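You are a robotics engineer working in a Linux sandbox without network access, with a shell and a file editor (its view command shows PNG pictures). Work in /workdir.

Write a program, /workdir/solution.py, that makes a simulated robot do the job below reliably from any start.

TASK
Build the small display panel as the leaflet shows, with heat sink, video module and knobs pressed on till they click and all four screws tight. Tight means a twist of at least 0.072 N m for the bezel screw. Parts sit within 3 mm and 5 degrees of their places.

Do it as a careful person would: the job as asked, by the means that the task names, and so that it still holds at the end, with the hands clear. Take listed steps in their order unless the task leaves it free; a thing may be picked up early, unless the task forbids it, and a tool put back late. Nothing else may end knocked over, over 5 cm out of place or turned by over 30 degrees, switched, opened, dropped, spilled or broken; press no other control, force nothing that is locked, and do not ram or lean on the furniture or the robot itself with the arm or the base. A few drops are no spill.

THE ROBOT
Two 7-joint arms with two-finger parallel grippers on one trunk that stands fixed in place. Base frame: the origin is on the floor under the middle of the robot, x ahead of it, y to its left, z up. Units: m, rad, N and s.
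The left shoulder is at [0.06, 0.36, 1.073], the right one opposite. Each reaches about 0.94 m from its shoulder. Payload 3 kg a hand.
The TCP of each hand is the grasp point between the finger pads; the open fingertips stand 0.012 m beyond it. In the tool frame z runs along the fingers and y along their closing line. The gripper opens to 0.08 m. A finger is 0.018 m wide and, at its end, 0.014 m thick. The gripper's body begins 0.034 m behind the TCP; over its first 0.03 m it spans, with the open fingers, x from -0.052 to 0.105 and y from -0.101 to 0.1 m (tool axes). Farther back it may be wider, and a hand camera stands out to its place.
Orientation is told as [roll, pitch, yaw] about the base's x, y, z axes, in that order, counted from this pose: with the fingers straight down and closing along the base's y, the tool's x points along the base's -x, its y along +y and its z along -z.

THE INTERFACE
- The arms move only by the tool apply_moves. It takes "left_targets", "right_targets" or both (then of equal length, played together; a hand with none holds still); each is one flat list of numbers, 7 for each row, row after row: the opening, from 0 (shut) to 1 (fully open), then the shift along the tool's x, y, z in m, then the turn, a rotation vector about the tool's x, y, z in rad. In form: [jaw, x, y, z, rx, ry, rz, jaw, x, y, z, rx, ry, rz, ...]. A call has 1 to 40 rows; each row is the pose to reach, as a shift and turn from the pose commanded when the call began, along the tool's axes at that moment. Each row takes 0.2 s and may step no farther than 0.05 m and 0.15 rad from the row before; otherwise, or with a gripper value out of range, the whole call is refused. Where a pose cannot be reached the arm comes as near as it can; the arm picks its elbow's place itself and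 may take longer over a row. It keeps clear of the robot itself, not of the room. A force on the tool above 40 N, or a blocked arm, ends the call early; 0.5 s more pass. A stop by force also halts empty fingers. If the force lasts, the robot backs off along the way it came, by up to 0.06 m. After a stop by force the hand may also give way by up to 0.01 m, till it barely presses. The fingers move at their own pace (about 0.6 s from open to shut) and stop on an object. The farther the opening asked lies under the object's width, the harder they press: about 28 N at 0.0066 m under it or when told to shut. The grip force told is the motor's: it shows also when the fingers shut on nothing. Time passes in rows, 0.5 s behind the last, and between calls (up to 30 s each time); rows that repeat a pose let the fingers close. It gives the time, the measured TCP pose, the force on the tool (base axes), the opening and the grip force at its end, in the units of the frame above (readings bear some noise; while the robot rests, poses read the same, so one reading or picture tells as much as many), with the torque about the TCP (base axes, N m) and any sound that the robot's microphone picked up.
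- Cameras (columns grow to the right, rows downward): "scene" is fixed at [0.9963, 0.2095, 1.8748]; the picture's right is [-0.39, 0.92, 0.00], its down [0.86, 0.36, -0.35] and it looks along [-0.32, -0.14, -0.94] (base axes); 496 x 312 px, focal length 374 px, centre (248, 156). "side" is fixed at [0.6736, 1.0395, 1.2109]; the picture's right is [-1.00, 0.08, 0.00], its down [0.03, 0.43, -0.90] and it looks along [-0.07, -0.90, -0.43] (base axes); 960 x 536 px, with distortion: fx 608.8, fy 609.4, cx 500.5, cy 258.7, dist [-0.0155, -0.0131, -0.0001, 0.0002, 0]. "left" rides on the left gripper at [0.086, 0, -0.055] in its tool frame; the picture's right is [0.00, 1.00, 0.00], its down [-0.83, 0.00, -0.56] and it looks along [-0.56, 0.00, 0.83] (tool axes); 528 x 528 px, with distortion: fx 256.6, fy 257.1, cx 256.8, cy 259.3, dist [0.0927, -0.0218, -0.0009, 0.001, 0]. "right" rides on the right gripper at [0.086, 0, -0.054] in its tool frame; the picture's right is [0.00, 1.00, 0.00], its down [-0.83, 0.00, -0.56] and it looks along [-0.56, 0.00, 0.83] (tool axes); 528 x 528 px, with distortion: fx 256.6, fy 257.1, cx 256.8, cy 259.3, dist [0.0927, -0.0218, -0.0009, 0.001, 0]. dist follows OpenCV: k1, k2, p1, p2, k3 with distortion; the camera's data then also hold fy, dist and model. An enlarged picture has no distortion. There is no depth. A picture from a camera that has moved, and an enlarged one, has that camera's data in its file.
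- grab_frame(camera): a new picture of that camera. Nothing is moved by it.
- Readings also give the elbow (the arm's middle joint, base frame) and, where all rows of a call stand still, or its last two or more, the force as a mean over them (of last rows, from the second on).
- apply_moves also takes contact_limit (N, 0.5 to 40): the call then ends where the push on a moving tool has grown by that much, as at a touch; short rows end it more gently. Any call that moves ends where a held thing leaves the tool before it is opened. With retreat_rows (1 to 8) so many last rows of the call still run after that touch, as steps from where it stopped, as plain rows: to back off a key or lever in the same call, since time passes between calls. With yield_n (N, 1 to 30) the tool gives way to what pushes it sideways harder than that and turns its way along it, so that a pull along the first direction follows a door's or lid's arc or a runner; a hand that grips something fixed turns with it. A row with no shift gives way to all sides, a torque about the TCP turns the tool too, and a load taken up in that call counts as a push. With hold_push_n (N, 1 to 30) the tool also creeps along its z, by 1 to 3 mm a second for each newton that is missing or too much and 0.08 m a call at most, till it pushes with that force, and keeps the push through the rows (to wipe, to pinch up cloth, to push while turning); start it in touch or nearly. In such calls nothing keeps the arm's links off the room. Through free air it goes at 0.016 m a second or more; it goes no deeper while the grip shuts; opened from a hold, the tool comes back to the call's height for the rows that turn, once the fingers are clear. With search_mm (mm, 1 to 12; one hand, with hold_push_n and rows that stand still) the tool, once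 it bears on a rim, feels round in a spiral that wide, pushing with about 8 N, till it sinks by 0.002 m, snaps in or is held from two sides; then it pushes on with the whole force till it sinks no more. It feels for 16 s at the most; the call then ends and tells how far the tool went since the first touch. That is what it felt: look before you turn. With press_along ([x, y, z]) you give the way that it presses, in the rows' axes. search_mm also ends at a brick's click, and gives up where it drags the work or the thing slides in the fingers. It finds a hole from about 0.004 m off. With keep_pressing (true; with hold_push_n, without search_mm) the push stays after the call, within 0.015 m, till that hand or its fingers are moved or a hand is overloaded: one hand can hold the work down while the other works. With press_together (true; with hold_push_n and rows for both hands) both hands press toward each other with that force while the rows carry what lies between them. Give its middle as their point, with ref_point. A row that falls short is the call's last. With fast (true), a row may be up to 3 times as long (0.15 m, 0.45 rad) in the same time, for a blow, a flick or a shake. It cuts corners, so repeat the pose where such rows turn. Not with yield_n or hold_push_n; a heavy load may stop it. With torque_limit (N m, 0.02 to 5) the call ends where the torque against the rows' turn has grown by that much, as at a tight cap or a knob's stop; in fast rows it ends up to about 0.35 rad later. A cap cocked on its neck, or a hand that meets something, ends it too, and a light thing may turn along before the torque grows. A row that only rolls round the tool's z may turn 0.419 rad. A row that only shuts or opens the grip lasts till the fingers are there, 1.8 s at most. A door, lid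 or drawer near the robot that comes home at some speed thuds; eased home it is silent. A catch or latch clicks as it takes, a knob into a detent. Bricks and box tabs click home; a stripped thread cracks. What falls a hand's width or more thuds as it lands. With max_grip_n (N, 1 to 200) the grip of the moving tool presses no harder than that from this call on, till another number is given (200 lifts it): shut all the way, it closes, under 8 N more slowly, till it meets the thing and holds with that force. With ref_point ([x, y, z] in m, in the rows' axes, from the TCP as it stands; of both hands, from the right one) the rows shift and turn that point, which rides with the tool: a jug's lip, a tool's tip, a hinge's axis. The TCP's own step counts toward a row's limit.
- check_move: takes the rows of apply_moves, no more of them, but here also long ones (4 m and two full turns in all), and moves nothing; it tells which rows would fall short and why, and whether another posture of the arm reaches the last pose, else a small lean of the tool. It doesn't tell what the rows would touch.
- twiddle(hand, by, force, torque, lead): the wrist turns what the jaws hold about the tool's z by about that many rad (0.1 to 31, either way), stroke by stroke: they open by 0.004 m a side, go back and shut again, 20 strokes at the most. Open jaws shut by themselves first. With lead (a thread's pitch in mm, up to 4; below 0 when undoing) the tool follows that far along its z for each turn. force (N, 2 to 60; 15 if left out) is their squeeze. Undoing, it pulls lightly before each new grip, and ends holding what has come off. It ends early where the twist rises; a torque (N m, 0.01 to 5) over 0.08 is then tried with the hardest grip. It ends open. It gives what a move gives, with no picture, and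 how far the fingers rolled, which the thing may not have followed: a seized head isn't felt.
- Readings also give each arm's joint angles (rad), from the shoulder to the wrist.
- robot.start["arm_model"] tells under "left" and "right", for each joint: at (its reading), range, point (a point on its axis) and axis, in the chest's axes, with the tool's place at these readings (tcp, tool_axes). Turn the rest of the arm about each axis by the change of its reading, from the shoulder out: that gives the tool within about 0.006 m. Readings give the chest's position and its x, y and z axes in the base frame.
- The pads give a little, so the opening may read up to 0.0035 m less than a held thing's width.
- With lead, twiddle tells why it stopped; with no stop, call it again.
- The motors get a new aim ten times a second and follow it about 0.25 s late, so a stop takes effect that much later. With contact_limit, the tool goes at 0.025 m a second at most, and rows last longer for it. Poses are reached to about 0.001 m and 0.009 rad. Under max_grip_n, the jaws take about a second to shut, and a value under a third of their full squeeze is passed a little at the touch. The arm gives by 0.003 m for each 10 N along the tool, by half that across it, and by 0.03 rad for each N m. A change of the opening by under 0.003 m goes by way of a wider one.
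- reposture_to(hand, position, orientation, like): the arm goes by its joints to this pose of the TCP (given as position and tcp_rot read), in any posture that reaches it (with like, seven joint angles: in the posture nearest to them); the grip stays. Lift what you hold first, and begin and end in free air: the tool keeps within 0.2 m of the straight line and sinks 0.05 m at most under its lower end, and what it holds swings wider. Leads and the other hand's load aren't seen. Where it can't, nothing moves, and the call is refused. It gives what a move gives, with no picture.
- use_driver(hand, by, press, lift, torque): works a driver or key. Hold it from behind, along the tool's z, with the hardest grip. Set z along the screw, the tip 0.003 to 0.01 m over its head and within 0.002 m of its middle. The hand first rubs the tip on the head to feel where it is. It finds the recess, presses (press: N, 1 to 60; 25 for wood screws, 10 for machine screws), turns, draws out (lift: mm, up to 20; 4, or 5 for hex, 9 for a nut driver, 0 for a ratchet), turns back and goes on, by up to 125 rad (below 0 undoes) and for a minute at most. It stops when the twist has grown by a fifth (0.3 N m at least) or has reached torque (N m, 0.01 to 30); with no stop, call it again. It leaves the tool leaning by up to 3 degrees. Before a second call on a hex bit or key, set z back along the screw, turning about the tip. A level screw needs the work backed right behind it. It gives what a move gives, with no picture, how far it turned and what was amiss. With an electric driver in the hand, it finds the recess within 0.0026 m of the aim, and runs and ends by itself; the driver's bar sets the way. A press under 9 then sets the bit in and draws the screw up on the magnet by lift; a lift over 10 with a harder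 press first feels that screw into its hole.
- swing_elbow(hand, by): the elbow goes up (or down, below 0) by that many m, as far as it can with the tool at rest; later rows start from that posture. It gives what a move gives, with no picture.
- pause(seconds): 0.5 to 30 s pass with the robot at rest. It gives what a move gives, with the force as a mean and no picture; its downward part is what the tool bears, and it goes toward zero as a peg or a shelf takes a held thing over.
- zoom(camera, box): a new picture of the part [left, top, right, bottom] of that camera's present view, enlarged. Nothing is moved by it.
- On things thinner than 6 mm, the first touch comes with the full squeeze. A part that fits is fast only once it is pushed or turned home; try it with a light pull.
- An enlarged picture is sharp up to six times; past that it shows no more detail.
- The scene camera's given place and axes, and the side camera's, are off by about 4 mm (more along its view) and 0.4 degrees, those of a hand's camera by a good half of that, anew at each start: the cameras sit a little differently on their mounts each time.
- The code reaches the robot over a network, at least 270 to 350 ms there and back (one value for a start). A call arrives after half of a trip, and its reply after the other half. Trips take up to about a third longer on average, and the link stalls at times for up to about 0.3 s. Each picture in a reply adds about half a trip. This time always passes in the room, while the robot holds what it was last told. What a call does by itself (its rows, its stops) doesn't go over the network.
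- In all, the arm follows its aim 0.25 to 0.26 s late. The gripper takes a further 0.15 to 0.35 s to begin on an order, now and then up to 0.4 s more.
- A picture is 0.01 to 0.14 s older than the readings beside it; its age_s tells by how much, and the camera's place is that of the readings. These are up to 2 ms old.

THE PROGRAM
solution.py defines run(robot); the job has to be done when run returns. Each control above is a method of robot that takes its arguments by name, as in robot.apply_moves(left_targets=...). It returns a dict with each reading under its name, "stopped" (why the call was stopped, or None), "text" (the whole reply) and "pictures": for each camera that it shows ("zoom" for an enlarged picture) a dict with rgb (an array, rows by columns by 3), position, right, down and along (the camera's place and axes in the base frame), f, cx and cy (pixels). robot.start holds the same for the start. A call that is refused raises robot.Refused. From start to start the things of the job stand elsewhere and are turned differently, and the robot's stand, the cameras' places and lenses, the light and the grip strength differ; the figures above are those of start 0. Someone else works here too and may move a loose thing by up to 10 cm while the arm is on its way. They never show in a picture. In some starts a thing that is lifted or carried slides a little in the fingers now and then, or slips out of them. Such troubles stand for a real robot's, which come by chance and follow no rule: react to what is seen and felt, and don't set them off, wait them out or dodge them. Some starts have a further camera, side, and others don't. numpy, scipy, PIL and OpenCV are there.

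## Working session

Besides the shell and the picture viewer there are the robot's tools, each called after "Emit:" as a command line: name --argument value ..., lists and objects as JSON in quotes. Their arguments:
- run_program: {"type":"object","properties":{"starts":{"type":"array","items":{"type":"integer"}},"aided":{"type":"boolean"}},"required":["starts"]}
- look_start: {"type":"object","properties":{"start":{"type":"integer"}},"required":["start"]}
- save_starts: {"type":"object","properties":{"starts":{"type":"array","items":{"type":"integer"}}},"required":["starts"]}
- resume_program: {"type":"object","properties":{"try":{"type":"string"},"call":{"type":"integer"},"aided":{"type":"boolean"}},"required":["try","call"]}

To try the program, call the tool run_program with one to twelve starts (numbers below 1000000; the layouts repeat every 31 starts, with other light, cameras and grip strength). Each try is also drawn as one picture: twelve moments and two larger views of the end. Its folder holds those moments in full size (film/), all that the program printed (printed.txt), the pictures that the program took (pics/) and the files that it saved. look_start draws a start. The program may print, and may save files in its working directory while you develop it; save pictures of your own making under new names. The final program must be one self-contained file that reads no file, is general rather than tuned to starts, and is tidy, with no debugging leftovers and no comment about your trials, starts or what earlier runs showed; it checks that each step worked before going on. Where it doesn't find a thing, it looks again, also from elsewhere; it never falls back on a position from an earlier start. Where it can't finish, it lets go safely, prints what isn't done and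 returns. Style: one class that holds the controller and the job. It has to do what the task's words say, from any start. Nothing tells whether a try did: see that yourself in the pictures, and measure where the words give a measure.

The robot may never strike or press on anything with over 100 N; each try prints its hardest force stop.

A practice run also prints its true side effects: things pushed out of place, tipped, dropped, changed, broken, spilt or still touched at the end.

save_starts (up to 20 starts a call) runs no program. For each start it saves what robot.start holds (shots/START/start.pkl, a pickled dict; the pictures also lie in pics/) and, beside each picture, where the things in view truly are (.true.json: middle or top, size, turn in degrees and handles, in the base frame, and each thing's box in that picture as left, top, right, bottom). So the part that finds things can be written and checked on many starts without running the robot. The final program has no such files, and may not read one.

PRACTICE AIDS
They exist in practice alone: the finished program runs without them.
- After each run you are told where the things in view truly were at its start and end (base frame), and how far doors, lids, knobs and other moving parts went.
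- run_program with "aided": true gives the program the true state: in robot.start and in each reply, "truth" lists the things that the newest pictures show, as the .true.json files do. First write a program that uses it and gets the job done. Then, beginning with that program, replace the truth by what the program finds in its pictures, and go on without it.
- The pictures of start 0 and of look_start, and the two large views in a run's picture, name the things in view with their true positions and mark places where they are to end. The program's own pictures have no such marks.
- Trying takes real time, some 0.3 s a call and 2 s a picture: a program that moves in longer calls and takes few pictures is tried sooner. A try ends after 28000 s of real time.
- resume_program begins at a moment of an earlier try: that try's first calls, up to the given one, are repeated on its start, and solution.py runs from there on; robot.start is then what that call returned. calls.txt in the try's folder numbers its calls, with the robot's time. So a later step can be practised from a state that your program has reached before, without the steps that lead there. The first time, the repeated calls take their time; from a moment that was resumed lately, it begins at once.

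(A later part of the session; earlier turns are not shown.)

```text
truly, at the start (base frame, m): main board middle [0.597, 0.409, 0.758], turned -89.0 degrees; round speaker middle [0.674, -0.082, 0.747], turned -19.0 degrees; display module middle [0.677, 0.41, 0.758], turned -89.0 degrees; panel bezel middle [0.818, 0.398, 0.762], turned -100.0 degrees; heat sink middle [0.607, 0.062, 0.746], turned 113.0 degrees; video module middle [0.639, -0.442, 0.747], turned 77.0 degrees; bezel screw middle [0.541, -0.187, 0.748], turned 76.0 degrees; bezel screw middle [0.65, 0.045, 0.748], turned -165.0 degrees; bezel screw middle [0.549, -0.007, 0.748], turned 162.0 degrees; bezel screw middle [0.678, -0.379, 0.748], turned -24.0 degrees; control knob middle [0.604, -0.222, 0.76], turned -43.0 degrees; control knob middle [0.614, -0.043, 0.749], turned 24.0 degrees; display rest middle [0.637, 0.409, 0.746], turned -89.0 degrees; small parts board middle [0.655, -0.24, 0.745], turned -90.0 degrees; electric cross screwdriver middle [0.92, -0.207, 0.899], turned -82.0 degrees; bezel rest middle [0.818, 0.398, 0.749], turned -100.0 degrees
truly, at the end (base frame, m): main board middle [0.745, 0.112, 0.768], turned -90.0 degrees; round speaker middle [0.745, 0.038, 0.765], turned -15.0 degrees; display module middle [0.745, 0.09, 0.789], turned -90.0 degrees; panel bezel middle [0.745, 0.089, 0.797], turned -90.0 degrees; heat sink middle [0.745, 0.13, 0.774], turned 180.0 degrees; video module middle [0.745, 0.089, 0.772], turned 90.0 degrees; bezel screw middle [0.78, 0.209, 0.804], turned 47.0 degrees; bezel screw middle [0.788, -0.019, 0.801], turned 163.0 degrees; bezel screw middle [0.787, 0.199, 0.801], turned -50.0 degrees; bezel screw middle [0.704, -0.019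, 0.801], turned 12.0 degrees; control knob middle [0.746, -0.008, 0.811], turned -101.0 degrees; control knob middle [0.745, 0.188, 0.811], turned 72.0 degrees; display rest middle [0.637, 0.41, 0.746], turned -89.0 degrees; bezel rest middle [0.818, 0.398, 0.749], turned -100.0 degrees; small parts board middle [0.655, -0.24, 0.745], turned -90.0 degrees
truly, parts that move: way bar (green end pushed in: it drives in; red: o slides from -5 (shut) to 5 (open) mm: 5 at the start, 5 to 5 on the way, 5 at the end; electric cross screwdriver shaft turns from 0 (shut) to 360 (open) degrees: 0 at the start, 0 to 0 on the way, 0 at the end
98 Setback: the board slipped out of the fingers
175 Setback: the video has moved
179 Setback: the video is not where it was
197 Setback: the video slipped out of the fingers
218 Setback: the video slipped out of the fingers
308 Setback: the display slipped out of the fingers
354 Setback: the bezel slipped out of the fingers
395 Setback: the fingers met something at the screw
413 Setback: the screw slipped out of the fingers
439 Setback: the screw slipped out of the fingers
534 Setback: no hand can grip the screw
576 Setback: the fingers met something at the screw
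587 Setback: the fingers met something at the screw
598 Setback: the fingers met something at the screw
609 Setback: the fingers met something at the screw
620 Setback: the fingers met something at the screw
631 Setback: the fingers met something at the screw
642 Setback: the fingers met something at the screw
653 Setback: the fingers met something at the screw
664 Setback: the fingers met something at the screw
675 Setback: the fingers met something at the screw
686 Setback: the fingers met something at the screw
697 Setback: the fingers met something at the screw
697 GAVE UP ('screw',)
708 Setback: the fingers met something at the screw
719 Setback: the fingers met something at the screw
730 Setback: the fingers met something at the screw
741 Setback: the fingers met something at the screw
752 Setback: the fingers met something at the screw
838 Setback: the fingers met something at the screw
849 Setback: the fingers met something at the screw
860 Setback: the fingers met something at the screw
884 GAVE UP ('screw',)
937 Setback: the knob slipped out of the fingers
991 Setback: the knob is not where it was
1024 Setback: the knob is not where it was
1116 Setback: the knob slipped out of the fingers
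1164 The panel is built.
1164 END pictures 370 real 4485 cpu 652

start 3: the program ran to its end; ended at 563 s after 152 calls; force stops 0; side effects: none; picture: runs/035_start3/film.png
truly, at the start (base frame, m): main board middle [0.613, 0.341, 0.758], turned -90.0 degrees; round speaker middle [0.595, -0.355, 0.758], turned 18.0 degrees; display module middle [0.693, 0.342, 0.758], turned -90.0 degrees; panel bezel middle [0.82, 0.359, 0.762], turned -84.0 degrees; heat sink middle [0.571, 0.026, 0.746], turned -56.0 degrees; video module middle [0.552, -0.17, 0.747], turned -40.0 degrees; bezel screw middle [0.616, 0.017, 0.748], turned 72.0 degrees; bezel screw middle [0.567, -0.024, 0.748], turned 70.0 degrees; bezel screw middle [0.748, -0.463, 0.748], turned -149.0 degrees; bezel screw middle [0.775, -0.477, 0.748], turned 172.0 degrees; control knob middle [0.661, -0.314, 0.76], turned -80.0 degrees; control knob middle [0.666, -0.129, 0.749], turned 167.0 degrees; display rest middle [0.653, 0.341, 0.746], turned -90.0 degrees; small parts board middle [0.655, -0.29, 0.745], turned -90.0 degrees; bezel rest middle [0.82, 0.359, 0.749], turned -84.0 degrees; cross screwdriver middle [0.799, -0.268, 0.755], turned -97.0 degrees
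truly, at the end (base frame, m): main board middle [0.636, 0.286, 0.756], turned -91.0 degrees; round speaker middle [0.595, -0.355, 0.758], turned 18.0 degrees; display module middle [0.693, 0.342, 0.758], turned -90.0 degrees; panel bezel middle [0.82, 0.359, 0.762], turned -84.0 degrees; heat sink middle [0.571, 0.026, 0.746], turned -56.0 degrees; video module middle [0.552, -0.17, 0.747], turned -40.0 degrees; bezel screw middle [0.616, 0.017, 0.748], turned 72.0 degrees; bezel screw middle [0.567, -0.024, 0.748], turned 70.0 degrees; bezel screw middle [0.748, -0.463, 0.748], turned -149.0 degrees; bezel screw middle [0.775, -0.477, 0.748], turned 172.0 degrees; control knob middle [0.661, -0.314, 0.76], turned -80.0 degrees; control knob middle [0.666, -0.129, 0.749], turned 167.0 degrees; display rest middle [0.653, 0.341, 0.746], turned -90.0 degrees; small parts board middle [0.655, -0.29, 0.745], turned -90.0 degrees; electric cross screwdriver middle [0.901, -0.296, 0.899], turned -74.0 degrees; bezel rest middle [0.82, 0.359, 0.749], turned -84.0 degrees
truly, parts that move: way bar (green end pushed in: it drives in; red: o slides from -5 (shut) to 5 (open) mm: 5 at the start, 5 to 5 on the way, 5 at the end; electric cross screwdriver shaft turns from 0 (shut) to 360 (open) degrees: 0 at the start, 0 to 0 on the way, 0 at the end
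99 Setback: the board slipped out of the fingers
110 Setback: no hand can grip the board
114 Setback: no hand can grip the board
118 Setback: no hand can grip the board
122 Setback: no hand can grip the board
126 Setback: no hand can grip the board
130 Setback: no hand can grip the board
134 Setback: no hand can grip the board
138 Setback: no hand can grip the board
142 Setback: no hand can grip the board
146 Setback: no hand can grip the board
150 Setback: no hand can grip the board
150 GAVE UP ('board',)
152 Not done: fit board 1, fit sink 1, fit video 1, fit speaker 1, fit display 1, fit bezel 1, fit screw 1, fit screw 2, fit screw 3, fit screw 4, tighten screw 1, tighten screw 2, tighten screw 3, tighten screw 4, put the driver back, fit knob 1, fit knob 2
152 END pictures 54 real 1687 cpu 465

start 15: the program ran to its end; ended at 3554 s after 1769 calls; force stops 0; side effects: none; picture: runs/035_start15/film.png
truly, at the start (base frame, m): main board middle [0.539, 0.406, 0.758], turned -91.0 degrees; round speaker middle [0.59, -0.348, 0.758], turned -27.0 degrees; display module middle [0.619, 0.405, 0.758], turned -91.0 degrees; panel bezel middle [0.793, 0.426, 0.762], turned -86.0 degrees; heat sink middle [0.709, -0.415, 0.746], turned 84.0 degrees; video module middle [0.526, -0.41, 0.747], turned 134.0 degrees; bezel screw middle [0.578, -0.042, 0.748], turned -127.0 degrees; bezel screw middle [0.819, 0.006, 0.748], turned -176.0 degrees; bezel screw middle [0.637, -0.081, 0.748], turned -44.0 degrees; bezel screw middle [0.503, -0.234, 0.748], turned 65.0 degrees; control knob middle [0.557, 0.09, 0.749], turned -151.0 degrees; control knob middle [0.555, 0.006, 0.749], turned 139.0 degrees; electric cross screwdriver middle [0.872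, -0.21, 0.899], turned -118.0 degrees; way bar (green end pushed in: it drives in; red: o middle [0.868, -0.208, 0.848], slid to 0.005 (shut -0.005, open 0.005); electric cross screwdriver shaft middle [0.873, -0.211, 0.795], turned to 0.0 degrees (shut 0.0, open 360.0); small parts board middle [0.605, -0.24, 0.745], turned -90.0 degrees
truly, at the end (base frame, m): main board middle [0.695, 0.112, 0.768], turned -90.0 degrees; round speaker middle [0.695, 0.039, 0.765], turned -7.0 degrees; display module middle [0.695, 0.09, 0.789], turned -90.0 degrees; panel bezel middle [0.695, 0.09, 0.797], turned -90.0 degrees; heat sink middle [0.695, 0.13, 0.774], turned 90.0 degrees; video module middle [0.695, 0.089, 0.772], turned -91.0 degrees; bezel screw middle [0.737, -0.019, 0.801], turned -124.0 degrees; bezel screw middle [0.794, 0.01, 0.743], turned -173.0 degrees; bezel screw middle [0.738, 0.199, 0.801], turned -37.0 degrees; bezel screw middle [0.511, -0.207, 0.743], turned 111.0 degrees; control knob middle [0.696, 0.188, 0.811], turned 149.0 degrees; control knob middle [0.642, 0.337, 0.758], turned 4.0 degrees; display rest middle [0.579, 0.405, 0.746], turned -91.0 degrees; bezel rest middle [0.793, 0.426, 0.749], turned -86.0 degrees; small parts board middle [0.605, -0.24, 0.745], turned -90.0 degrees; cross screwdriver middle [0.752, -0.27, 0.755], turned -102.0 degrees
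truly, parts that move: way bar (green end pushed in: it drives in; red: o slides from -5 (shut) to 5 (open) mm: 5 at the start, 5 to 5 on the way, 5 at the end; electric cross screwdriver shaft turns from 0 (shut) to 360 (open) degrees: 0 at the start, 0 to 0 on the way, 0 at the end
99 Setback: the board slipped out of the fingers
150 Setback: the sink slipped out of the fingers
212 Setback: the video slipped out of the fingers
232 Setback: the video slipped out of the fingers
293 Setback: the speaker slipped out of the fingers
371 Setback: the bezel slipped out of the fingers
422 Setback: the screw slipped out of the fingers
474 Setback: the screw slipped out of the fingers
506 Setback: the screw slipped out of the fingers
523 Setback: the screw is not where it was
570 Setback: no hand can grip the screw
574 Setback: no hand can grip the screw
578 Setback: no hand can grip the screw
582 Setback: no hand can grip the screw
586 Setback: no hand can grip the screw
590 Setback: no hand can grip the screw
594 Setback: no hand can grip the screw
598 Setback: no hand can grip the screw
602 Setback: no hand can grip the screw
606 Setback: no hand can grip the screw
610 Setback: no hand can grip the screw
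614 Setback: no hand can grip the screw
614 GAVE UP ('screw',)
618 Setback: no hand can grip the screw
622 Setback: no hand can grip the screw
626 Setback: no hand can grip the screw
630 Setback: no hand can grip the screw
634 Setback: no hand can grip the screw
638 Setback: no hand can grip the screw
642 Setback: no hand can grip the screw
646 Setback: no hand can grip the screw
650 Setback: no hand can grip the screw
654 Setback: no hand can grip the screw
658 Setback: no hand can grip the screw
662 Setback: no hand can grip the screw
662 GAVE UP ('screw',)
676 Setback: the knob slipped out of the fingers
736 Setback: the knob slipped out of the fingers
837 Setback: the knob is not where it was
958 Setback: no loose knob is to be seen
1006 Setback: no loose knob is to be seen
1075 Setback: no loose knob is to be seen
1119 Setback: the knob is not where it was
1221 Setback: the knob is not where it was
1294 Setback: no loose knob is to be seen
1342 Setback: no loose knob is to be seen
1385 Setback: the knob is not where it was
1469 Setback: the knob is not where it was
1591 Setback: the knob is not where it was
1678 Setback: the knob is not where it was
1767 Setback: the knob is not where it was
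1767 GAVE UP ('knob',)
1769 The panel is built.
1769 END pictures 607 real 7411 cpu 1867

start 17: the program ran to its end; ended at 2596 s after 1096 calls; force stops 0; side effects: none; picture: runs/035_start17/film.png
truly, at the start (base frame, m): main board middle [0.542, 0.455, 0.758], turned -95.0 degrees; round speaker middle [0.682, -0.391, 0.747], turned 107.0 degrees; display module middle [0.622, 0.448, 0.758], turned -95.0 degrees; panel bezel middle [0.781, 0.379, 0.762], turned -86.0 degrees; heat sink middle [0.541, -0.002, 0.746], turned 64.0 degrees; video module middle [0.655, -0.107, 0.747], turned 170.0 degrees; bezel screw middle [0.501, -0.258, 0.748], turned 150.0 degrees; bezel screw middle [0.599, -0.004, 0.748], turned 101.0 degrees; bezel screw middle [0.561, -0.443, 0.748], turned -49.0 degrees; bezel screw middle [0.591, -0.398, 0.748], turned 11.0 degrees; control knob middle [0.563, -0.083, 0.749], turned 92.0 degrees; control knob middle [0.489, -0.388, 0.749], turned -38.0 degrees; electric cross screwdriver middle [0.834, -0.234, 0.899], turned -103.0 degrees; way bar (green end pushed in: it drives in; red: o middle [0.829, -0.233, 0.848], slid to 0.005 (shut -0.005, open 0.005); small parts board middle [0.605, -0.24, 0.745], turned -90.0 degrees; panel housing middle [0.695, 0.09, 0.784], turned -90.0 degrees
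truly, at the end (base frame, m): main board middle [0.695, 0.112, 0.768], turned -90.0 degrees; round speaker middle [0.695, 0.039, 0.765], turned -164.0 degrees; display module middle [0.696, 0.09, 0.789], turned -90.0 degrees; panel bezel middle [0.695, 0.091, 0.797], turned -90.0 degrees; heat sink middle [0.696, 0.13, 0.774], turned 0.0 degrees; video module middle [0.695, 0.089, 0.772], turned 89.0 degrees; bezel screw middle [0.737, -0.019, 0.801], turned -165.0 degrees; bezel screw middle [0.647, 0.073, 0.804], turned 16.0 degrees; bezel screw middle [0.653, 0.199, 0.801], turned -12.0 degrees; control knob middle [0.695, -0.008, 0.811], turned 86.0 degrees; control knob middle [0.695, 0.188, 0.811], turned -16.0 degrees; display rest middle [0.582, 0.452, 0.746], turned -95.0 degrees; bezel rest middle [0.781, 0.379, 0.749], turned -86.0 degrees; electric cross screwdriver middle [0.834, -0.234, 0.899], turned -103.0 degrees; small parts board middle [0.605, -0.24, 0.745], turned -90.0 degrees; way bar (green end pushed in: it drives in; red: o middle [0.829, -0.233, 0.848], slid to 0.005 (shut -0.005, open 0.005)
truly, parts that move: way bar (green end pushed in: it drives in; red: o slides from -5 (shut) to 5 (open) mm: 5 at the start, 5 to 5 on the way, 5 at the end; electric cross screwdriver shaft turns from 0 (shut) to 360 (open) degrees: 0 at the start, 0 to 0 on the way, 0 at the end
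97 Setback: the board slipped out of the fingers
146 Setback: the sink slipped out of the fingers
165 Setback: the sink slipped out of the fingers
180 Setback: no hand can grip the sink
180 Setback: the sink is not where it was
291 Setback: the video slipped out of the fingers
314 Setback: the video slipped out of the fingers
373 Setback: the speaker slipped out of the fingers
395 Setback: the speaker slipped out of the fingers
425 Setback: the display slipped out of the fingers
473 Setback: the bezel slipped out of the fingers
515 Setback: the fingers met something at the screw
529 Setback: the screw slipped out of the fingers
545 Setback: the fingers met something at the screw
556 Setback: the fingers met something at the screw
567 Setback: the fingers met something at the screw
578 Setback: the fingers met something at the screw
593 Setback: the screw slipped out of the fingers
747 Setback: the screw is not where it was
789 Setback: the screw is not where it was
805 Setback: the screw has moved
810 Setback: no hand can grip the screw
814 Setback: the screw is not where it was
834 Setback: the fingers missed the screw
843 Setback: no hand can grip the screw
848 Setback: no hand can grip the screw
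853 Setback: no hand can grip the screw
857 Setback: the screw is not where it was
907 Setback: no hand can grip the screw
912 Setback: no hand can grip the screw
912 GAVE UP ('screw',)
972 Setback: the knob slipped out of the fingers
1054 Setback: the knob slipped out of the fingers
1096 The panel is built.
1096 END pictures 352 real 6153 cpu 1783

start 18: the program ran to its end; ended at 2150 s after 1010 calls; force stops 0; side effects: none; picture: runs/035_start18/film.png
truly, at the start (base frame, m): main board middle [0.565, 0.249, 0.758], turned -80.0 degrees; round speaker middle [0.55, -0.147, 0.747], turned -175.0 degrees; display module middle [0.644, 0.263, 0.758], turned -80.0 degrees; panel bezel middle [0.789, 0.252, 0.762], turned -86.0 degrees; heat sink middle [0.847, -0.052, 0.746], turned 114.0 degrees; video module middle [0.83, -0.246, 0.747], turned 51.0 degrees; bezel screw middle [0.493, -0.115, 0.748], turned 155.0 degrees; bezel screw middle [0.52, -0.259, 0.748], turned 79.0 degrees; bezel screw middle [0.718, -0.249, 0.748], turned -90.0 degrees; bezel screw middle [0.64, -0.264, 0.748], turned -102.0 degrees; control knob middle [0.656, -0.382, 0.76], turned 178.0 degrees; control knob middle [0.541, -0.446, 0.76], turned 116.0 degrees; display rest middle [0.605, 0.256, 0.746], turned -80.0 degrees; electric cross screwdriver middle [0.845, -0.393, 0.899], turned -76.0 degrees; way bar (green end pushed in: it drives in; red: o middle [0.841, -0.394, 0.848], slid to 0.005 (shut -0.005, open 0.005); bezel rest middle [0.789, 0.252, 0.749], turned -86.0 degrees
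truly, at the end (base frame, m): main board middle [0.695, -0.038, 0.768], turned -90.0 degrees; round speaker middle [0.695, -0.112, 0.765], turned -170.0 degrees; display module middle [0.695, -0.06, 0.789], turned -90.0 degrees; panel bezel middle [0.695, -0.06, 0.797], turned -90.0 degrees; heat sink middle [0.695, -0.02, 0.774], turned 179.0 degrees; video module middle [0.695, -0.061, 0.772], turned 90.0 degrees; bezel screw middle [0.653, -0.169, 0.801], turned 78.0 degrees; bezel screw middle [0.737, -0.17, 0.801], turned 152.0 degrees; bezel screw middle [0.675, -0.107, 0.802], turned 170.0 degrees; control knob middle [0.656, -0.382, 0.76], turned 178.0 degrees; control knob middle [0.541, -0.446, 0.76], turned 116.0 degrees; small parts board middle [0.614, -0.408, 0.745], turned -90.0 degrees; electric cross screwdriver middle [0.845, -0.332, 0.899], turned -143.0 degrees; cross screwdriver middle [0.752, -0.401, 0.755], turned -93.0 degrees; way bar (green end pushed in: it drives in; red: o middle [0.84, -0.329, 0.848], slid to 0.005 (shut -0.005, open 0.005); electric cross screwdriver shaft middle [0.842, -0.333, 0.795], turned to -0.2 degrees (shut 0.0, open 360.0)
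truly, parts that move: way bar (green end pushed in: it drives in; red: o slides from -5 (shut) to 5 (open) mm: 5 at the start, 5 to 5 on the way, 5 at the end; electric cross screwdriver shaft turns from 0 (shut) to 360 (open) degrees: 0 at the start, -0.5 to 0 on the way, -0.2 at the end
101 Setback: the board slipped out of the fingers
152 Setback: the sink slipped out of the fingers
171 Setback: the sink slipped out of the fingers
263 Setback: the speaker slipped out of the fingers
314 Setback: the display slipped out of the fingers
358 Setback: the bezel slipped out of the fingers
405 Setback: the screw slipped out of the fingers
455 Setback: the screw slipped out of the fingers
603 Setback: no hand can grip the screw
608 Setback: no hand can grip the screw
613 Setback: no hand can grip the screw
618 Setback: no hand can grip the screw
623 Setback: no hand can grip the screw
628 Setback: no hand can grip the screw
633 Setback: no hand can grip the screw
638 Setback: no hand can grip the screw
645 Setback: no hand can grip the screw
650 Setback: no hand can grip the screw
655 Setback: no hand can grip the screw
660 Setback: no hand can grip the screw
660 GAVE UP ('screw',)
672 Setback: the driver slipped out of the fingers
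724 Setback: no loose driver is to be seen
753 Setback: no loose driver is to be seen
781 Setback: no loose driver is to be seen
809 Setback: no loose driver is to be seen
837 Setback: no loose driver is to be seen
866 Setback: no loose driver is to be seen
894 Setback: no loose driver is to be seen
922 Setback: no loose driver is to be seen
950 Setback: no loose driver is to be seen
979 Setback: no loose driver is to be seen
1008 Setback: no loose driver is to be seen
1008 GAVE UP 
1010 Not done: tighten screw 1, tighten screw 2, tighten screw 3, tighten screw 4, put the driver back, fit knob 1, fit knob 2
1010 END pictures 309 real 5179 cpu 1474

start 19: the program ran to its end; ended at 237 s after 126 calls; force stops 0; side effects: dp main is still touched; picture: runs/035_start19/film.png
truly, at the start (base frame, m): main board middle [0.562, 0.508, 0.758], turned -85.0 degrees; round speaker middle [0.675, -0.176, 0.758], turned -157.0 degrees; display module middle [0.641, 0.516, 0.758], turned -85.0 degrees; panel bezel middle [0.825, 0.499, 0.762], turned -84.0 degrees; heat sink middle [0.524, 0.152, 0.746], turned 161.0 degrees; video module middle [0.546, -0.002, 0.747], turned -130.0 degrees; bezel screw middle [0.703, -0.37, 0.748], turned 68.0 degrees; bezel screw middle [0.788, -0.317, 0.748], turned -118.0 degrees; bezel screw middle [0.495, -0.171, 0.748], turned 25.0 degrees; control knob middle [0.541, -0.344, 0.749], turned 62.0 degrees; control knob middle [0.516, -0.114, 0.756], turned 178.0 degrees; display rest middle [0.602, 0.512, 0.746], turned -85.0 degrees; small parts board middle [0.605, -0.19, 0.745], turned -90.0 degrees; electric cross screwdriver middle [0.856, -0.188, 0.899], turned -95.0 degrees; panel housing middle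 [0.695, 0.14, 0.784], turned -90.0 degrees; cross screwdriver middle [0.732, -0.19, 0.755], turned -90.0 degrees
truly, at the end (base frame, m): main board middle [0.696, 0.165, 0.809], turned -90.0 degrees; round speaker middle [0.675, -0.176, 0.758], turned -157.0 degrees; display module middle [0.641, 0.516, 0.758], turned -85.0 degrees; panel bezel middle [0.825, 0.499, 0.762], turned -84.0 degrees; heat sink middle [0.524, 0.152, 0.746], turned 161.0 degrees; video module middle [0.546, -0.002, 0.747], turned -130.0 degrees; bezel screw middle [0.703, -0.37, 0.748], turned 68.0 degrees; bezel screw middle [0.788, -0.317, 0.748], turned -118.0 degrees; bezel screw middle [0.495, -0.171, 0.748], turned 25.0 degrees; control knob middle [0.541, -0.344, 0.749], turned 62.0 degrees; control knob middle [0.516, -0.114, 0.756], turned 178.0 degrees; panel housing middle [0.695, 0.14, 0.784], turned -90.0 degrees; leaflet middle [0.989, 0.113, 0.873], turned -96.0 degrees; cross screwdriver middle [0.732, -0.19, 0.755], turned -90.0 degrees; bezel rest middle [0.825, 0.499, 0.749], turned -84.0 degrees; display rest middle [0.602, 0.512, 0.746], turned -85.0 degrees
truly, parts that move: way bar (green end pushed in: it drives in; red: o slides from -5 (shut) to 5 (open) mm: 5 at the start, 5 to 5 on the way, 5 at the end; electric cross screwdriver shaft turns from 0 (shut) to 360 (open) degrees: 0 at the start, 0 to 0 on the way, 0 at the end
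106 Setback: the board slipped out of the fingers
126 Setback: the board is held badly
126 Setback: the board is held badly
126 Setback: the board is held badly
126 Setback: the board is held badly
126 Setback: the board is held badly
126 Setback: the board is held badly
126 Setback: the board is held badly
126 Setback: the board is held badly
126 Setback: the board is held badly
126 Setback: the board is held badly
126 Setback: the board is held badly
126 GAVE UP ('board',)
126 Setback: the board is held badly
126 Setback: the board is held badly
126 Setback: the board is held badly
126 GAVE UP 
126 Not done: fit board 1, fit sink 1, fit video 1, fit speaker 1, fit display 1, fit bezel 1, fit screw 1, fit screw 2, fit screw 3, fit screw 4, tighten screw 1, tighten screw 2, tighten screw 3, tighten screw 4, put the driver back, fit knob 1, fit knob 2, clear the hands
126 END pictures 39 real 398 cpu 70

start 2: the program ran to its end; ended at 547 s after 154 calls; force stops 0; side effects: none; picture: runs/035_start2/film.png
truly, at the start (base frame, m): main board middle [0.56, 0.25, 0.758], turned -96.0 degrees; round speaker middle [0.511, -0.254, 0.747], turned 87.0 degrees; display module middle [0.639, 0.242, 0.758], turned -96.0 degrees; panel bezel middle [0.803, 0.295, 0.762], turned -100.0 degrees; heat sink middle [0.577, -0.22, 0.746], turned -115.0 degrees; video module middle [0.512, -0.546, 0.747], turned -161.0 degrees; bezel screw middle [0.52, -0.069, 0.748], turned 70.0 degrees; bezel screw middle [0.536, -0.148, 0.748], turned 48.0 degrees; bezel screw middle [0.592, -0.093, 0.748], turned 96.0 degrees; bezel screw middle [0.481, -0.385, 0.748], turned 177.0 degrees; control knob middle [0.666, -0.299, 0.76], turned -18.0 degrees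; control knob middle [0.716, -0.531, 0.749], turned -173.0 degrees; display rest middle [0.599, 0.246, 0.746], turned -96.0 degrees; bezel rest middle [0.803, 0.295, 0.749], turned -100.0 degrees; small parts board middle [0.605, -0.39, 0.745], turned -90.0 degrees; electric cross screwdriver middle [0.831, -0.341, 0.899], turned -75.0 degrees
truly, at the end (base frame, m): main board middle [0.576, 0.216, 0.758], turned -96.0 degrees; round speaker middle [0.511, -0.254, 0.747], turned 87.0 degrees; display module middle [0.639, 0.242, 0.758], turned -96.0 degrees; panel bezel middle [0.803, 0.295, 0.762], turned -100.0 degrees; heat sink middle [0.577, -0.22, 0.746], turned -115.0 degrees; video module middle [0.512, -0.546, 0.747], turned -161.0 degrees; bezel screw middle [0.52, -0.069, 0.748], turned 70.0 degrees; bezel screw middle [0.536, -0.148, 0.748], turned 48.0 degrees; bezel screw middle [0.592, -0.093, 0.748], turned 96.0 degrees; bezel screw middle [0.481, -0.385, 0.748], turned 177.0 degrees; control knob middle [0.666, -0.299, 0.76], turned -18.0 degrees; control knob middle [0.716, -0.531, 0.749], turned -173.0 degrees; small parts board middle [0.605, -0.39, 0.745], turned -90.0 degrees; electric cross screwdriver middle [0.831, -0.341, 0.899], turned -75.0 degrees; way bar (green end pushed in: it drives in; red: o middle [0.826, -0.342, 0.848], slid to 0.005 (shut -0.005, open 0.005); cross screwdriver middle [0.736, -0.338, 0.755], turned -89.0 degrees
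truly, parts that move: way bar (green end pushed in: it drives in; red: o slides from -5 (shut) to 5 (open) mm: 5 at the start, 5 to 5 on the way, 5 at the end; electric cross screwdriver shaft turns from 0 (shut) to 360 (open) degrees: 0 at the start, 0 to 0 on the way, 0 at the end
101 Setback: the board slipped out of the fingers
112 Setback: no hand can grip the board
116 Setback: no hand can grip the board
120 Setback: no hand can grip the board
124 Setback: no hand can grip the board
128 Setback: no hand can grip the board
132 Setback: no hand can grip the board
136 Setback: no hand can grip the board
140 Setback: no hand can grip the board
144 Setback: no hand can grip the board
148 Setback: no hand can grip the board
152 Setback: no hand can grip the board
152 GAVE UP ('board',)
154 Not done: fit board 1, fit sink 1, fit video 1, fit speaker 1, fit display 1, fit bezel 1, fit screw 1, fit screw 2, fit screw 3, fit screw 4, tighten screw 1, tighten screw 2, tighten screw 3, tighten screw 4, put the driver back, fit knob 1, fit knob 2
154 END pictures 54 real 1466 cpu 388
```

```bash
cd /workdir; ls; ls dev; wc -l src/*; cat src/a_geometry.py src/b_shapes.py
```

```text
dev
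pics
runs
shots
solution.py
src
start0
all.sh
ba.py
base.py
base2.py
bf.py
big_bezel.pkl
big_board.pkl
big_display.pkl
big_holder.pkl
big_leaflet.pkl
big_rest.pkl
big_screwdriver.pkl
big_tray.pkl
cal.pkl
cal0.npy
cal0.py
data.py
dry.py
dry2.py
ed.py
harness.py
hooks.py
layout0.pkl
layout1.pkl
layout10.pkl
layout11.pkl
layout12.pkl
layout13.pkl
layout14.pkl
layout15.pkl
layout16.pkl
layout17.pkl
layout18.pkl
layout19.pkl
layout2.pkl
layout3.pkl
layout4.pkl
layout5.pkl
layout6.pkl
layout7.pkl
layout8.pkl
layout9.pkl
lg
lib.py
main_drop.txt
mc.py
mk.py
mont.py
relook.py
show.py
smoke.py
t1.py
t10.py
t11.py
t12.py
t2.py
t3.py
t4.py
t5.py
t6.py
t7.py
t8.py
t9.py
truth.py
vis.py
  135 src/a_geometry.py
  177 src/b_shapes.py
  286 src/c_vision.py
  220 src/d_planning.py
  755 src/e_builder.py
 1573 total
"""Builds the small display panel with two arms, guided by the hand cameras.

Lengths are in mm and angles in degrees; only the calls to the robot use m and rad.
A pose is a 4x4 matrix. The frame of a thing lies in the middle of its underside.
"""
from itertools import product
from types import SimpleNamespace as Record

import cv2
import numpy as np
from numpy.lib.stride_tricks import sliding_window_view
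from numpy.linalg import inv, norm
from scipy.ndimage import gaussian_filter1d
from scipy.optimize import differential_evolution, least_squares
from scipy.spatial.transform import Rotation

# ---------------------------------------------------------------- geometry

X, Y, Z = np.eye(3)
DOWN = np.diag([-1.0, 1, -1, 1])
HANDS = ("left", "right")


def pose(x=0.0, y=0.0, z=0.0, yaw=0.0, pitch=0.0, roll=0.0):
    frame = np.eye(4)
    frame[:3, :3] = Rotation.from_euler("xyz", [roll, pitch, yaw], degrees=True).as_matrix()
    frame[:3, 3] = x, y, z
    return frame


def shifted(frame, by):
    frame = frame.copy()
    frame[:3, 3] += by
    return frame


def nudged(frame, step):
    """The frame shifted by step[:3] and turned about its origin by the vector step[3:] (rad)."""
    frame = shifted(frame, step[:3])
    frame[:3, :3] = Rotation.from_rotvec(step[3:]).as_matrix() @ frame[:3, :3]
    return frame


def difference(frame, other):
    """The step that nudges frame to other."""
    turn = Rotation.from_matrix(other[:3, :3] @ frame[:3, :3].T).as_rotvec()
    return np.r_[other[:3, 3] - frame[:3, 3], turn]


def offset(frame, other):
    return norm(other[:3, 3] - frame[:3, 3])


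def between(frame, other, shift, turn):
    """Poses from frame (left out) to other, at most shift mm and turn degrees apart."""
    step = difference(frame, other)
    count = int(np.ceil(max(norm(step[:3]) / shift, np.degrees(norm(step[3:])) / turn, 1)))
    return [nudged(frame, step * (i + 1) / count) for i in range(count)]


def carry(frame, points):
    return np.asarray(points, float) @ frame[:3, :3].T + frame[:3, 3]


def unit(vector):
    return vector / (norm(vector, axis=-1, keepdims=True) + 1e-12)


def heading(degrees):
    return X * np.cos(np.radians(degrees)) + Y * np.sin(np.radians(degrees))


def bearing(vector):
    return np.degrees(np.arctan2(vector[1], vector[0]))


def angle(one, other):
    return np.degrees(np.arccos(np.clip(unit(one) @ unit(other), -1, 1)))


def tilt(frame):
    return angle(frame[:3, 2], Z)


def block(half_x, half_y, foot, top, x=0.0, y=0.0, corner=0.0):
    """A solid: an upright box with rounded corners."""
    return [x, y, (foot + top) / 2, half_x, half_y, (top - foot) / 2, corner]


def post(radius, foot, top, x=0.0, y=0.0):
    return block(radius, radius, foot, top, x, y, radius)


def gap(points, solids):
    """Signed distance of each point from the nearest solid."""
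    over = np.abs(points[..., None, :] - solids[:, :3]) - solids[:, 3:6]
    a, b, up = over[..., 0] + solids[:, 6], over[..., 1] + solids[:, 6], over[..., 2]
    side = np.hypot(a.clip(0), b.clip(0)) + np.maximum(a, b).clip(None, 0) - solids[:, 6]
    return (np.hypot(side.clip(0), up.clip(0)) + np.maximum(side, up).clip(None, 0)).min(-1)


def distance(thing, points, limit):
    """Signed distance of each point from a thing, or limit where that is less."""
    form, local = thing.form, carry(inv(thing.pose), points)
    near = ((local > form.low - limit) & (local < form.high + limit)).all(-1)
    distances = np.full(near.shape, float(limit))
    if near.any():
        distances[near] = gap(local[near], form.solids).clip(None, limit)
    return distances


def hidden(thing, points, eye, graze=0.2):
    """Which of the points a thing hides from the eye. A line of sight may cut graze mm into it."""
    solids, back = thing.form.solids, inv(thing.pose)
    points, eye = carry(back, points), carry(back, eye)
    sight = unit(eye - points) + 1e-9
    middles, halves = (solids[:, :3] - points[:, None]) / sight[:, None], solids[:, 3:6] / np.abs(sight[:, None])
    enter = (middles - halves).max(2).clip(1)
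    leave = np.minimum((middles + halves).min(2), norm(eye - points, axis=1)[:, None])
    rays, met = np.nonzero(enter < leave)
    chords = points[rays] + sight[rays] * np.linspace(enter[rays, met], leave[rays, met], 5)[..., None]
    return np.bincount(rays[gap(chords, solids).min(0) < -graze], minlength=len(points)) > 0


def skin(solid):
    """Points spread along the edges of a solid."""
    half, corner = solid[3:6], solid[6]
    spacing = np.clip(half.max() / 4, 3, 12)
    lines = [np.linspace(-h, h, int(np.ceil(2 * h / spacing)) + 1) for h in half]
    grid = np.stack(np.meshgrid(*lines), -1).reshape(-1, 3)
    grid = grid[(np.abs(grid) > half - 1e-6).sum(1) > 1]
    core = grid[:, :2].clip(corner - half[:2], half[:2] - corner)
    out = grid[:, :2] - core
    grid[:, :2] = core + unit(out) * norm(out, axis=1, keepdims=True).clip(0, corner)
    return grid + solid[:3]


# ---------------------------------------------------------------- what things look like
# An edge sample holds its place, tangent and outward direction, two normals, and the colour on its inner side.
# A mark has the normal of the face that it lies on; an outline has those of the two faces that meet in it.

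ANY, LIGHT, BLUE, GREEN = range(4)
DARK, WARM, RED = -LIGHT, -BLUE, -GREEN


def sample(place, tangent, outward, colour, other_face=None):
    faces = np.r_[Z, 0 * Z] if other_face is None else np.r_[outward, other_face]
    outward = outward if other_face is None else outward + other_face
    return np.r_[place, tangent, outward * (-1 if colour < 0 else 1), faces, abs(colour)]


def moved(samples, frame):
    return [np.r_[carry(frame, edge[:3]), np.ravel(edge[3:15].reshape(4, 3) @ frame[:3, :3].T), edge[15]]
            for edge in samples]


def circle(radius, z, colour, count, x=0.0, y=0.0, face=None):
    return [sample([x, y, z] + radius * heading(a), heading(a + 90), heading(a), colour, face)
            for a in np.arange(count) * 360 / count]


def rectangle(half_x, half_y, z, colour, spacing, x=0.0, y=0.0, corner=0.0, face=None):
    samples = []
    for a in (0, 90, 180, 270):
        away, half = (half_y, half_x - corner) if a % 180 else (half_x, half_y - corner)
        count = max(1, round(2 * half / spacing))
        for along in (2 * np.arange(count) + 1 - count) * half / count:
            place = [x, y, z] + away * heading(a) + along * heading(a + 90)
            samples.append(sample(place, heading(a + 90), heading(a), colour, face))
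    return samples


def outline(solid, colour, spacing, ends=(Z, -Z)):
    """The edges of a solid that can make up its silhouette."""
    x, y, z, half_x, half_y, half_z, corner = solid
    samples = []
    for face in ends:
        level = z + face[2] * half_z
        if corner == half_x:
            samples += circle(corner, level, colour, round(6.3 * corner / spacing), x, y, face)
        else:
            samples += rectangle(half_x, half_y, level, colour, spacing, x, y, corner, face)
    count, step = max(1, round(2 * half_z / spacing)), 15 if corner else 90
    for a, i in product(np.arange(step / 2, 360, step), range(count)):
        core = np.sign(heading(a)) * [half_x - corner, half_y - corner, 0]
        place = [x, y, z + (2 * i + 1 - count) * half_z / count] + core + corner * heading(a)
        samples.append(sample(place, Z, heading(a - step / 2), colour, heading(a + step / 2)))
    return samples


def rounded_outline(solid, colour, spacing):
    """The same for a solid whose level edges are rounded like its upright ones."""
    samples, corner = [], solid[6]
    for frame in (pose(*solid[:3]), pose(*solid[:3], pitch=90), pose(*solid[:3], roll=90)):
        half_x, half_y, half_z = np.abs(solid[3:6] @ frame[:3, :3])
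        samples += moved(outline([0, 0, 0, half_x, half_y, half_z - corner, corner], colour, spacing, ends=()), frame)
    return samples


def shape(solids, edges=(), grain=1.0, fold=1):
    """grain: mm per cell when searching; fold: like positions in a turn, 0 for a round thing."""
    solids = np.array(solids, float)
    low, high = (solids[:, :3] - solids[:, 3:6]).min(0), (solids[:, :3] + solids[:, 3:6]).max(0)
    return Record(solids=solids, edges=np.array(edges), grain=grain, fold=fold, low=low, high=high,
                  middle=(low + high) / 2, radius=norm(high - low) / 2, skin=np.vstack([skin(s) for s in solids]))


BENCH = 740.0
PLATES = ("tray", "rest")
ONE_WAY = ("display", "bezel")  # these look the same either way round, but go in the way they are laid out
HOLES = [(109, -42), (109, 42), (-109, -42), (-109, 42)]
SHAFTS = [(-98, 0), (98, 0)]


def round_shapes():
    body, cap = post(14.68, 2.2, 13.4), post(14.47, 13.4, 18)
    knob = shape([post(14.7, 0, 18)], outline(body, DARK, 3, ends=[-Z]) + outline(cap, ANY, 2.5, ends=[Z])
                 + circle(14.47, 13.4, LIGHT, 48, face=-Z), 0.8, 0)
    rims = circle(16.9, 15, ANY, 24) + moved(circle(16.9, -0.1, ANY, 24), DOWN)
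    speaker = shape([post(17, 0, 15)], outline(post(16.9, 0.1, 15), ANY, 3) + circle(15.4, 15, DARK, 48) + rims, 0.6, 0)
    head, crown = post(4.7, 12, 14.7), circle(3.62, 15.7, LIGHT, 24) + circle(2.85, 15.7, DARK, 24)
    ends = circle(3.7, 15.7, ANY, 20, face=Z) + circle(1.75, 0, ANY, 16, face=-Z)
    screw = shape([head, post(3.6, 14, 15.7), post(2.4, 0, 12)],
                  outline(head, ANY, 1) + outline(post(2.35, 1, 11.7), ANY, 0.7, ends=()) + crown + ends, 0.3, 0)
    return dict(knob=knob, speaker=speaker, screw=screw)


def module_shapes():
    body, label = block(12.9, 19.9, 5.3, 12.85, corner=1), rectangle(8.04, 13.05, 14, WARM, 2)
    plug = outline(block(3.9, 13.9, 0, 5.3, corner=1), DARK, 2)
    video = shape([body, block(4, 14, 0, 14)], outline(body, BLUE, 3) + label + plug, 1.2, 2)
    rows = np.linspace(-13.58, 13.58, 6)
    tips = [edge for x, y in product(rows, repeat=2) for edge in rectangle(1.42, 1.42, 13, LIGHT, 3, x, y)]
    comb = [edge for y in rows for edge in rectangle(5, 1.42, 15, LIGHT, 3, -8, y) if abs(edge[3]) > 0.5]
    combs = [edge for turn in range(0, 360, 90) for edge in moved(comb, pose(yaw=turn, pitch=90))]
    sink = shape([block(15, 15, 0, 13)], tips + combs + rectangle(14.8, 14.8, 0.2, ANY, 2.5, face=-Z)
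                 + moved(rectangle(14.8, 14.8, -0.2, ANY, 2.5), DOWN), 0.6, 4)
    return dict(video=video, sink=sink)


def large_shapes():
    plate, socket = block(48, 27, 0, 1.6, corner=2), block(6.57, 16.45, 1.6, 6.1, 23)
    marks = (circle(4, 1.6, WARM, 16, 42, 14) + circle(4, 1.6, WARM, 16, -42, -21)
             + rectangle(11.15, 11.15, 2.8, RED, 4, -18) + outline(socket, LIGHT, 3))
    board = shape([plate, socket, block(1, 17.5, 1.6, 6.1, -1.5), block(1, 17.5, 1.6, 6.1, -34.5),
                   block(3, 13, 1.6, 10, -44, 5)], outline(plate, GREEN, 4) + marks, 1.6)
    body = block(78, 28, 0, 9.3)
    display = shape([body], outline(body, ANY, 8) + rectangle(76.2, 26.1, 9.3, BLUE, 4), 2, 2)
    bars = [block(125, 16.3, 0, 6, 0, y, 8) for y in (-41.7, 41.7)] + [block(25.2, 50, 0, 6, x) for x in (-99.8, 99.8)]
    trim = rectangle(76.7, 27.7, 6.3, LIGHT, 5, corner=3) + rectangle(74.6, 25.6, 6.3, DARK, 5, corner=1)
    bezel = shape(bars, outline(block(125, 58, 0, 6, corner=12), DARK, 10) + trim, 2.2, 2)
    return dict(board=board, display=display, bezel=bezel)


def housing_shapes():
    walls = [block(120, 1.5, 0, 39, 0, y) for y in (-56.5, 56.5)] + [block(1.5, 53, 0, 39, x) for x in (-123.5, 123.5)]
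    inside = ([block(125, 58, 0, 4, corner=12), post(20.5, 0, 9.5, 51)] + [post(7, 0, 38.1, *at) for at in HOLES]
              + [block(4.5, 31.5, 0, 35, x) for x in (-77.3, 77.3)] + [post(3, 0, 60, *at) for at in SHAFTS]
              + [block(8, 8, 0, 33, *at) for at in SHAFTS]
              + [block(1, 3, 0, 30, *at) for at in product((-60, 60), (-52, 52))])
    inserts = [edge for at in HOLES for edge in outline(post(5.5, 38.1, 39, *at), WARM, 1.4)]
    housing = shape(walls + inside, inserts + rectangle(125, 58, 39, DARK, 10, corner=12, face=Z), 1.8, 2)
    posts = [post(10, 0, 26, *at) for at in [*product((-85, 85), (-68.5, 68.5)), (-135.5, 0), (135.5, 0)]]
    nest = shape([block(125, 87.5, -14, 0, -34), post(87.5, -14, 0, 91.5)] + posts)
    return dict(housing=housing, nest=nest)


def bench_shapes():
    tray, rest, holder = block(110, 80, 0, 11, corner=10), block(100, 80, 0, 4, corner=10), block(52, 35, 0, 70)
    plain = {kind: shape([body], outline(body, DARK, 6), 3, 2)
             for kind, body in dict(tray=tray, rest=rest, holder=holder).items()}
    steps = [block(210, 96 - 7 * i, 0, 20 * i + 20, 0, 7 * i + 1) for i in range(14)]
    leaflet = shape(steps, [edge for edge in rectangle(210, 96, 0, WARM, 5) if edge[1] < 0], 3)
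    sections = [(post(2.9, -4, 99), WARM), (post(13.5, 100, 122), WARM), (post(14.5, 122, 142), DARK),
                (post(17, 142, 186), DARK), (post(16.8, 186, 201), WARM)]
    screwdriver = shape([body for body, _ in sections],
                        [edge for body, colour in sections for edge in outline(body, colour, 4)], 3, 0)
    unknown = shape([block(700, 400, -14, 90), block(700, 200, -14, 255, 0, 280)])  # room for what is not yet seen
    stand = shape([block(100, 55, -19, -4)])
    return dict(plain, leaflet=leaflet, screwdriver=screwdriver, unknown=unknown, stand=stand)


def driver_shapes():
    cross = [edge for half in ((5, 1.1), (1.1, 5)) for edge in rectangle(*half, 220, LIGHT, 1.4) if norm(edge[:2]) > 2.2]
    solids = [block(21, 21, 118, 214, corner=7), block(18.5, 18.5, 114.5, 217.5, corner=7), post(14, 86, 219.8),
              post(34, 98, 106), post(2.9, 0, 86)]
    driver = shape(solids, rounded_outline(block(21.05, 21.05, 112, 220, corner=6.73), BLUE, 4) + cross, 1.5, 4)
    shaft = [post(2.9, 7.5, 19), post(3.3, 19, 32)]
    return dict(driver=driver, bit=shape(shaft, [edge for part in shaft for edge in outline(part, ANY, 0.8, ends=())], 0.5, 0))


def robot_shapes():
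    finger = shape([block(9, 7, -5, 12.3, 0, 7), block(9.5, 10, -14, -5, 0, 10), block(10.5, 12.8, -33, -14, 0, 12.8)])
    body = [block(13.5, 101, -38, -33.5), block(18.5, 101.5, -48, -37), block(23, 102, -62, -48),
            block(32, 103, -105, -62), block(12.5, 17, -85, -44.5, -40), post(50, -270, -105)]
    camera = [block(8, 15, -62, -48.5, 96), block(18, 15, -85, -56, 91), block(27, 15, -100, -68, 52)]
    palm = shape(body + camera)
    return dict(finger=finger, palm=palm, forearm=shape([post(62, -55, 250)]))


SHAPES = {**round_shapes(), **module_shapes(), **large_shapes(), **housing_shapes(), **bench_shapes(),
          **driver_shapes(), **robot_shapes()}


def make_thing(kind, frame):
    """hand and held: who holds it, and its pose in that tool's frame; trail: where it was carried;
    fitted: found in its seat; fast: clicked in or tightened."""
    return Record(kind=kind, form=SHAPES[kind], pose=frame, hand=None, held=None, trail=[], fitted=False, fast=False)


def middle(thing):
    return carry(thing.pose, thing.form.middle)
```

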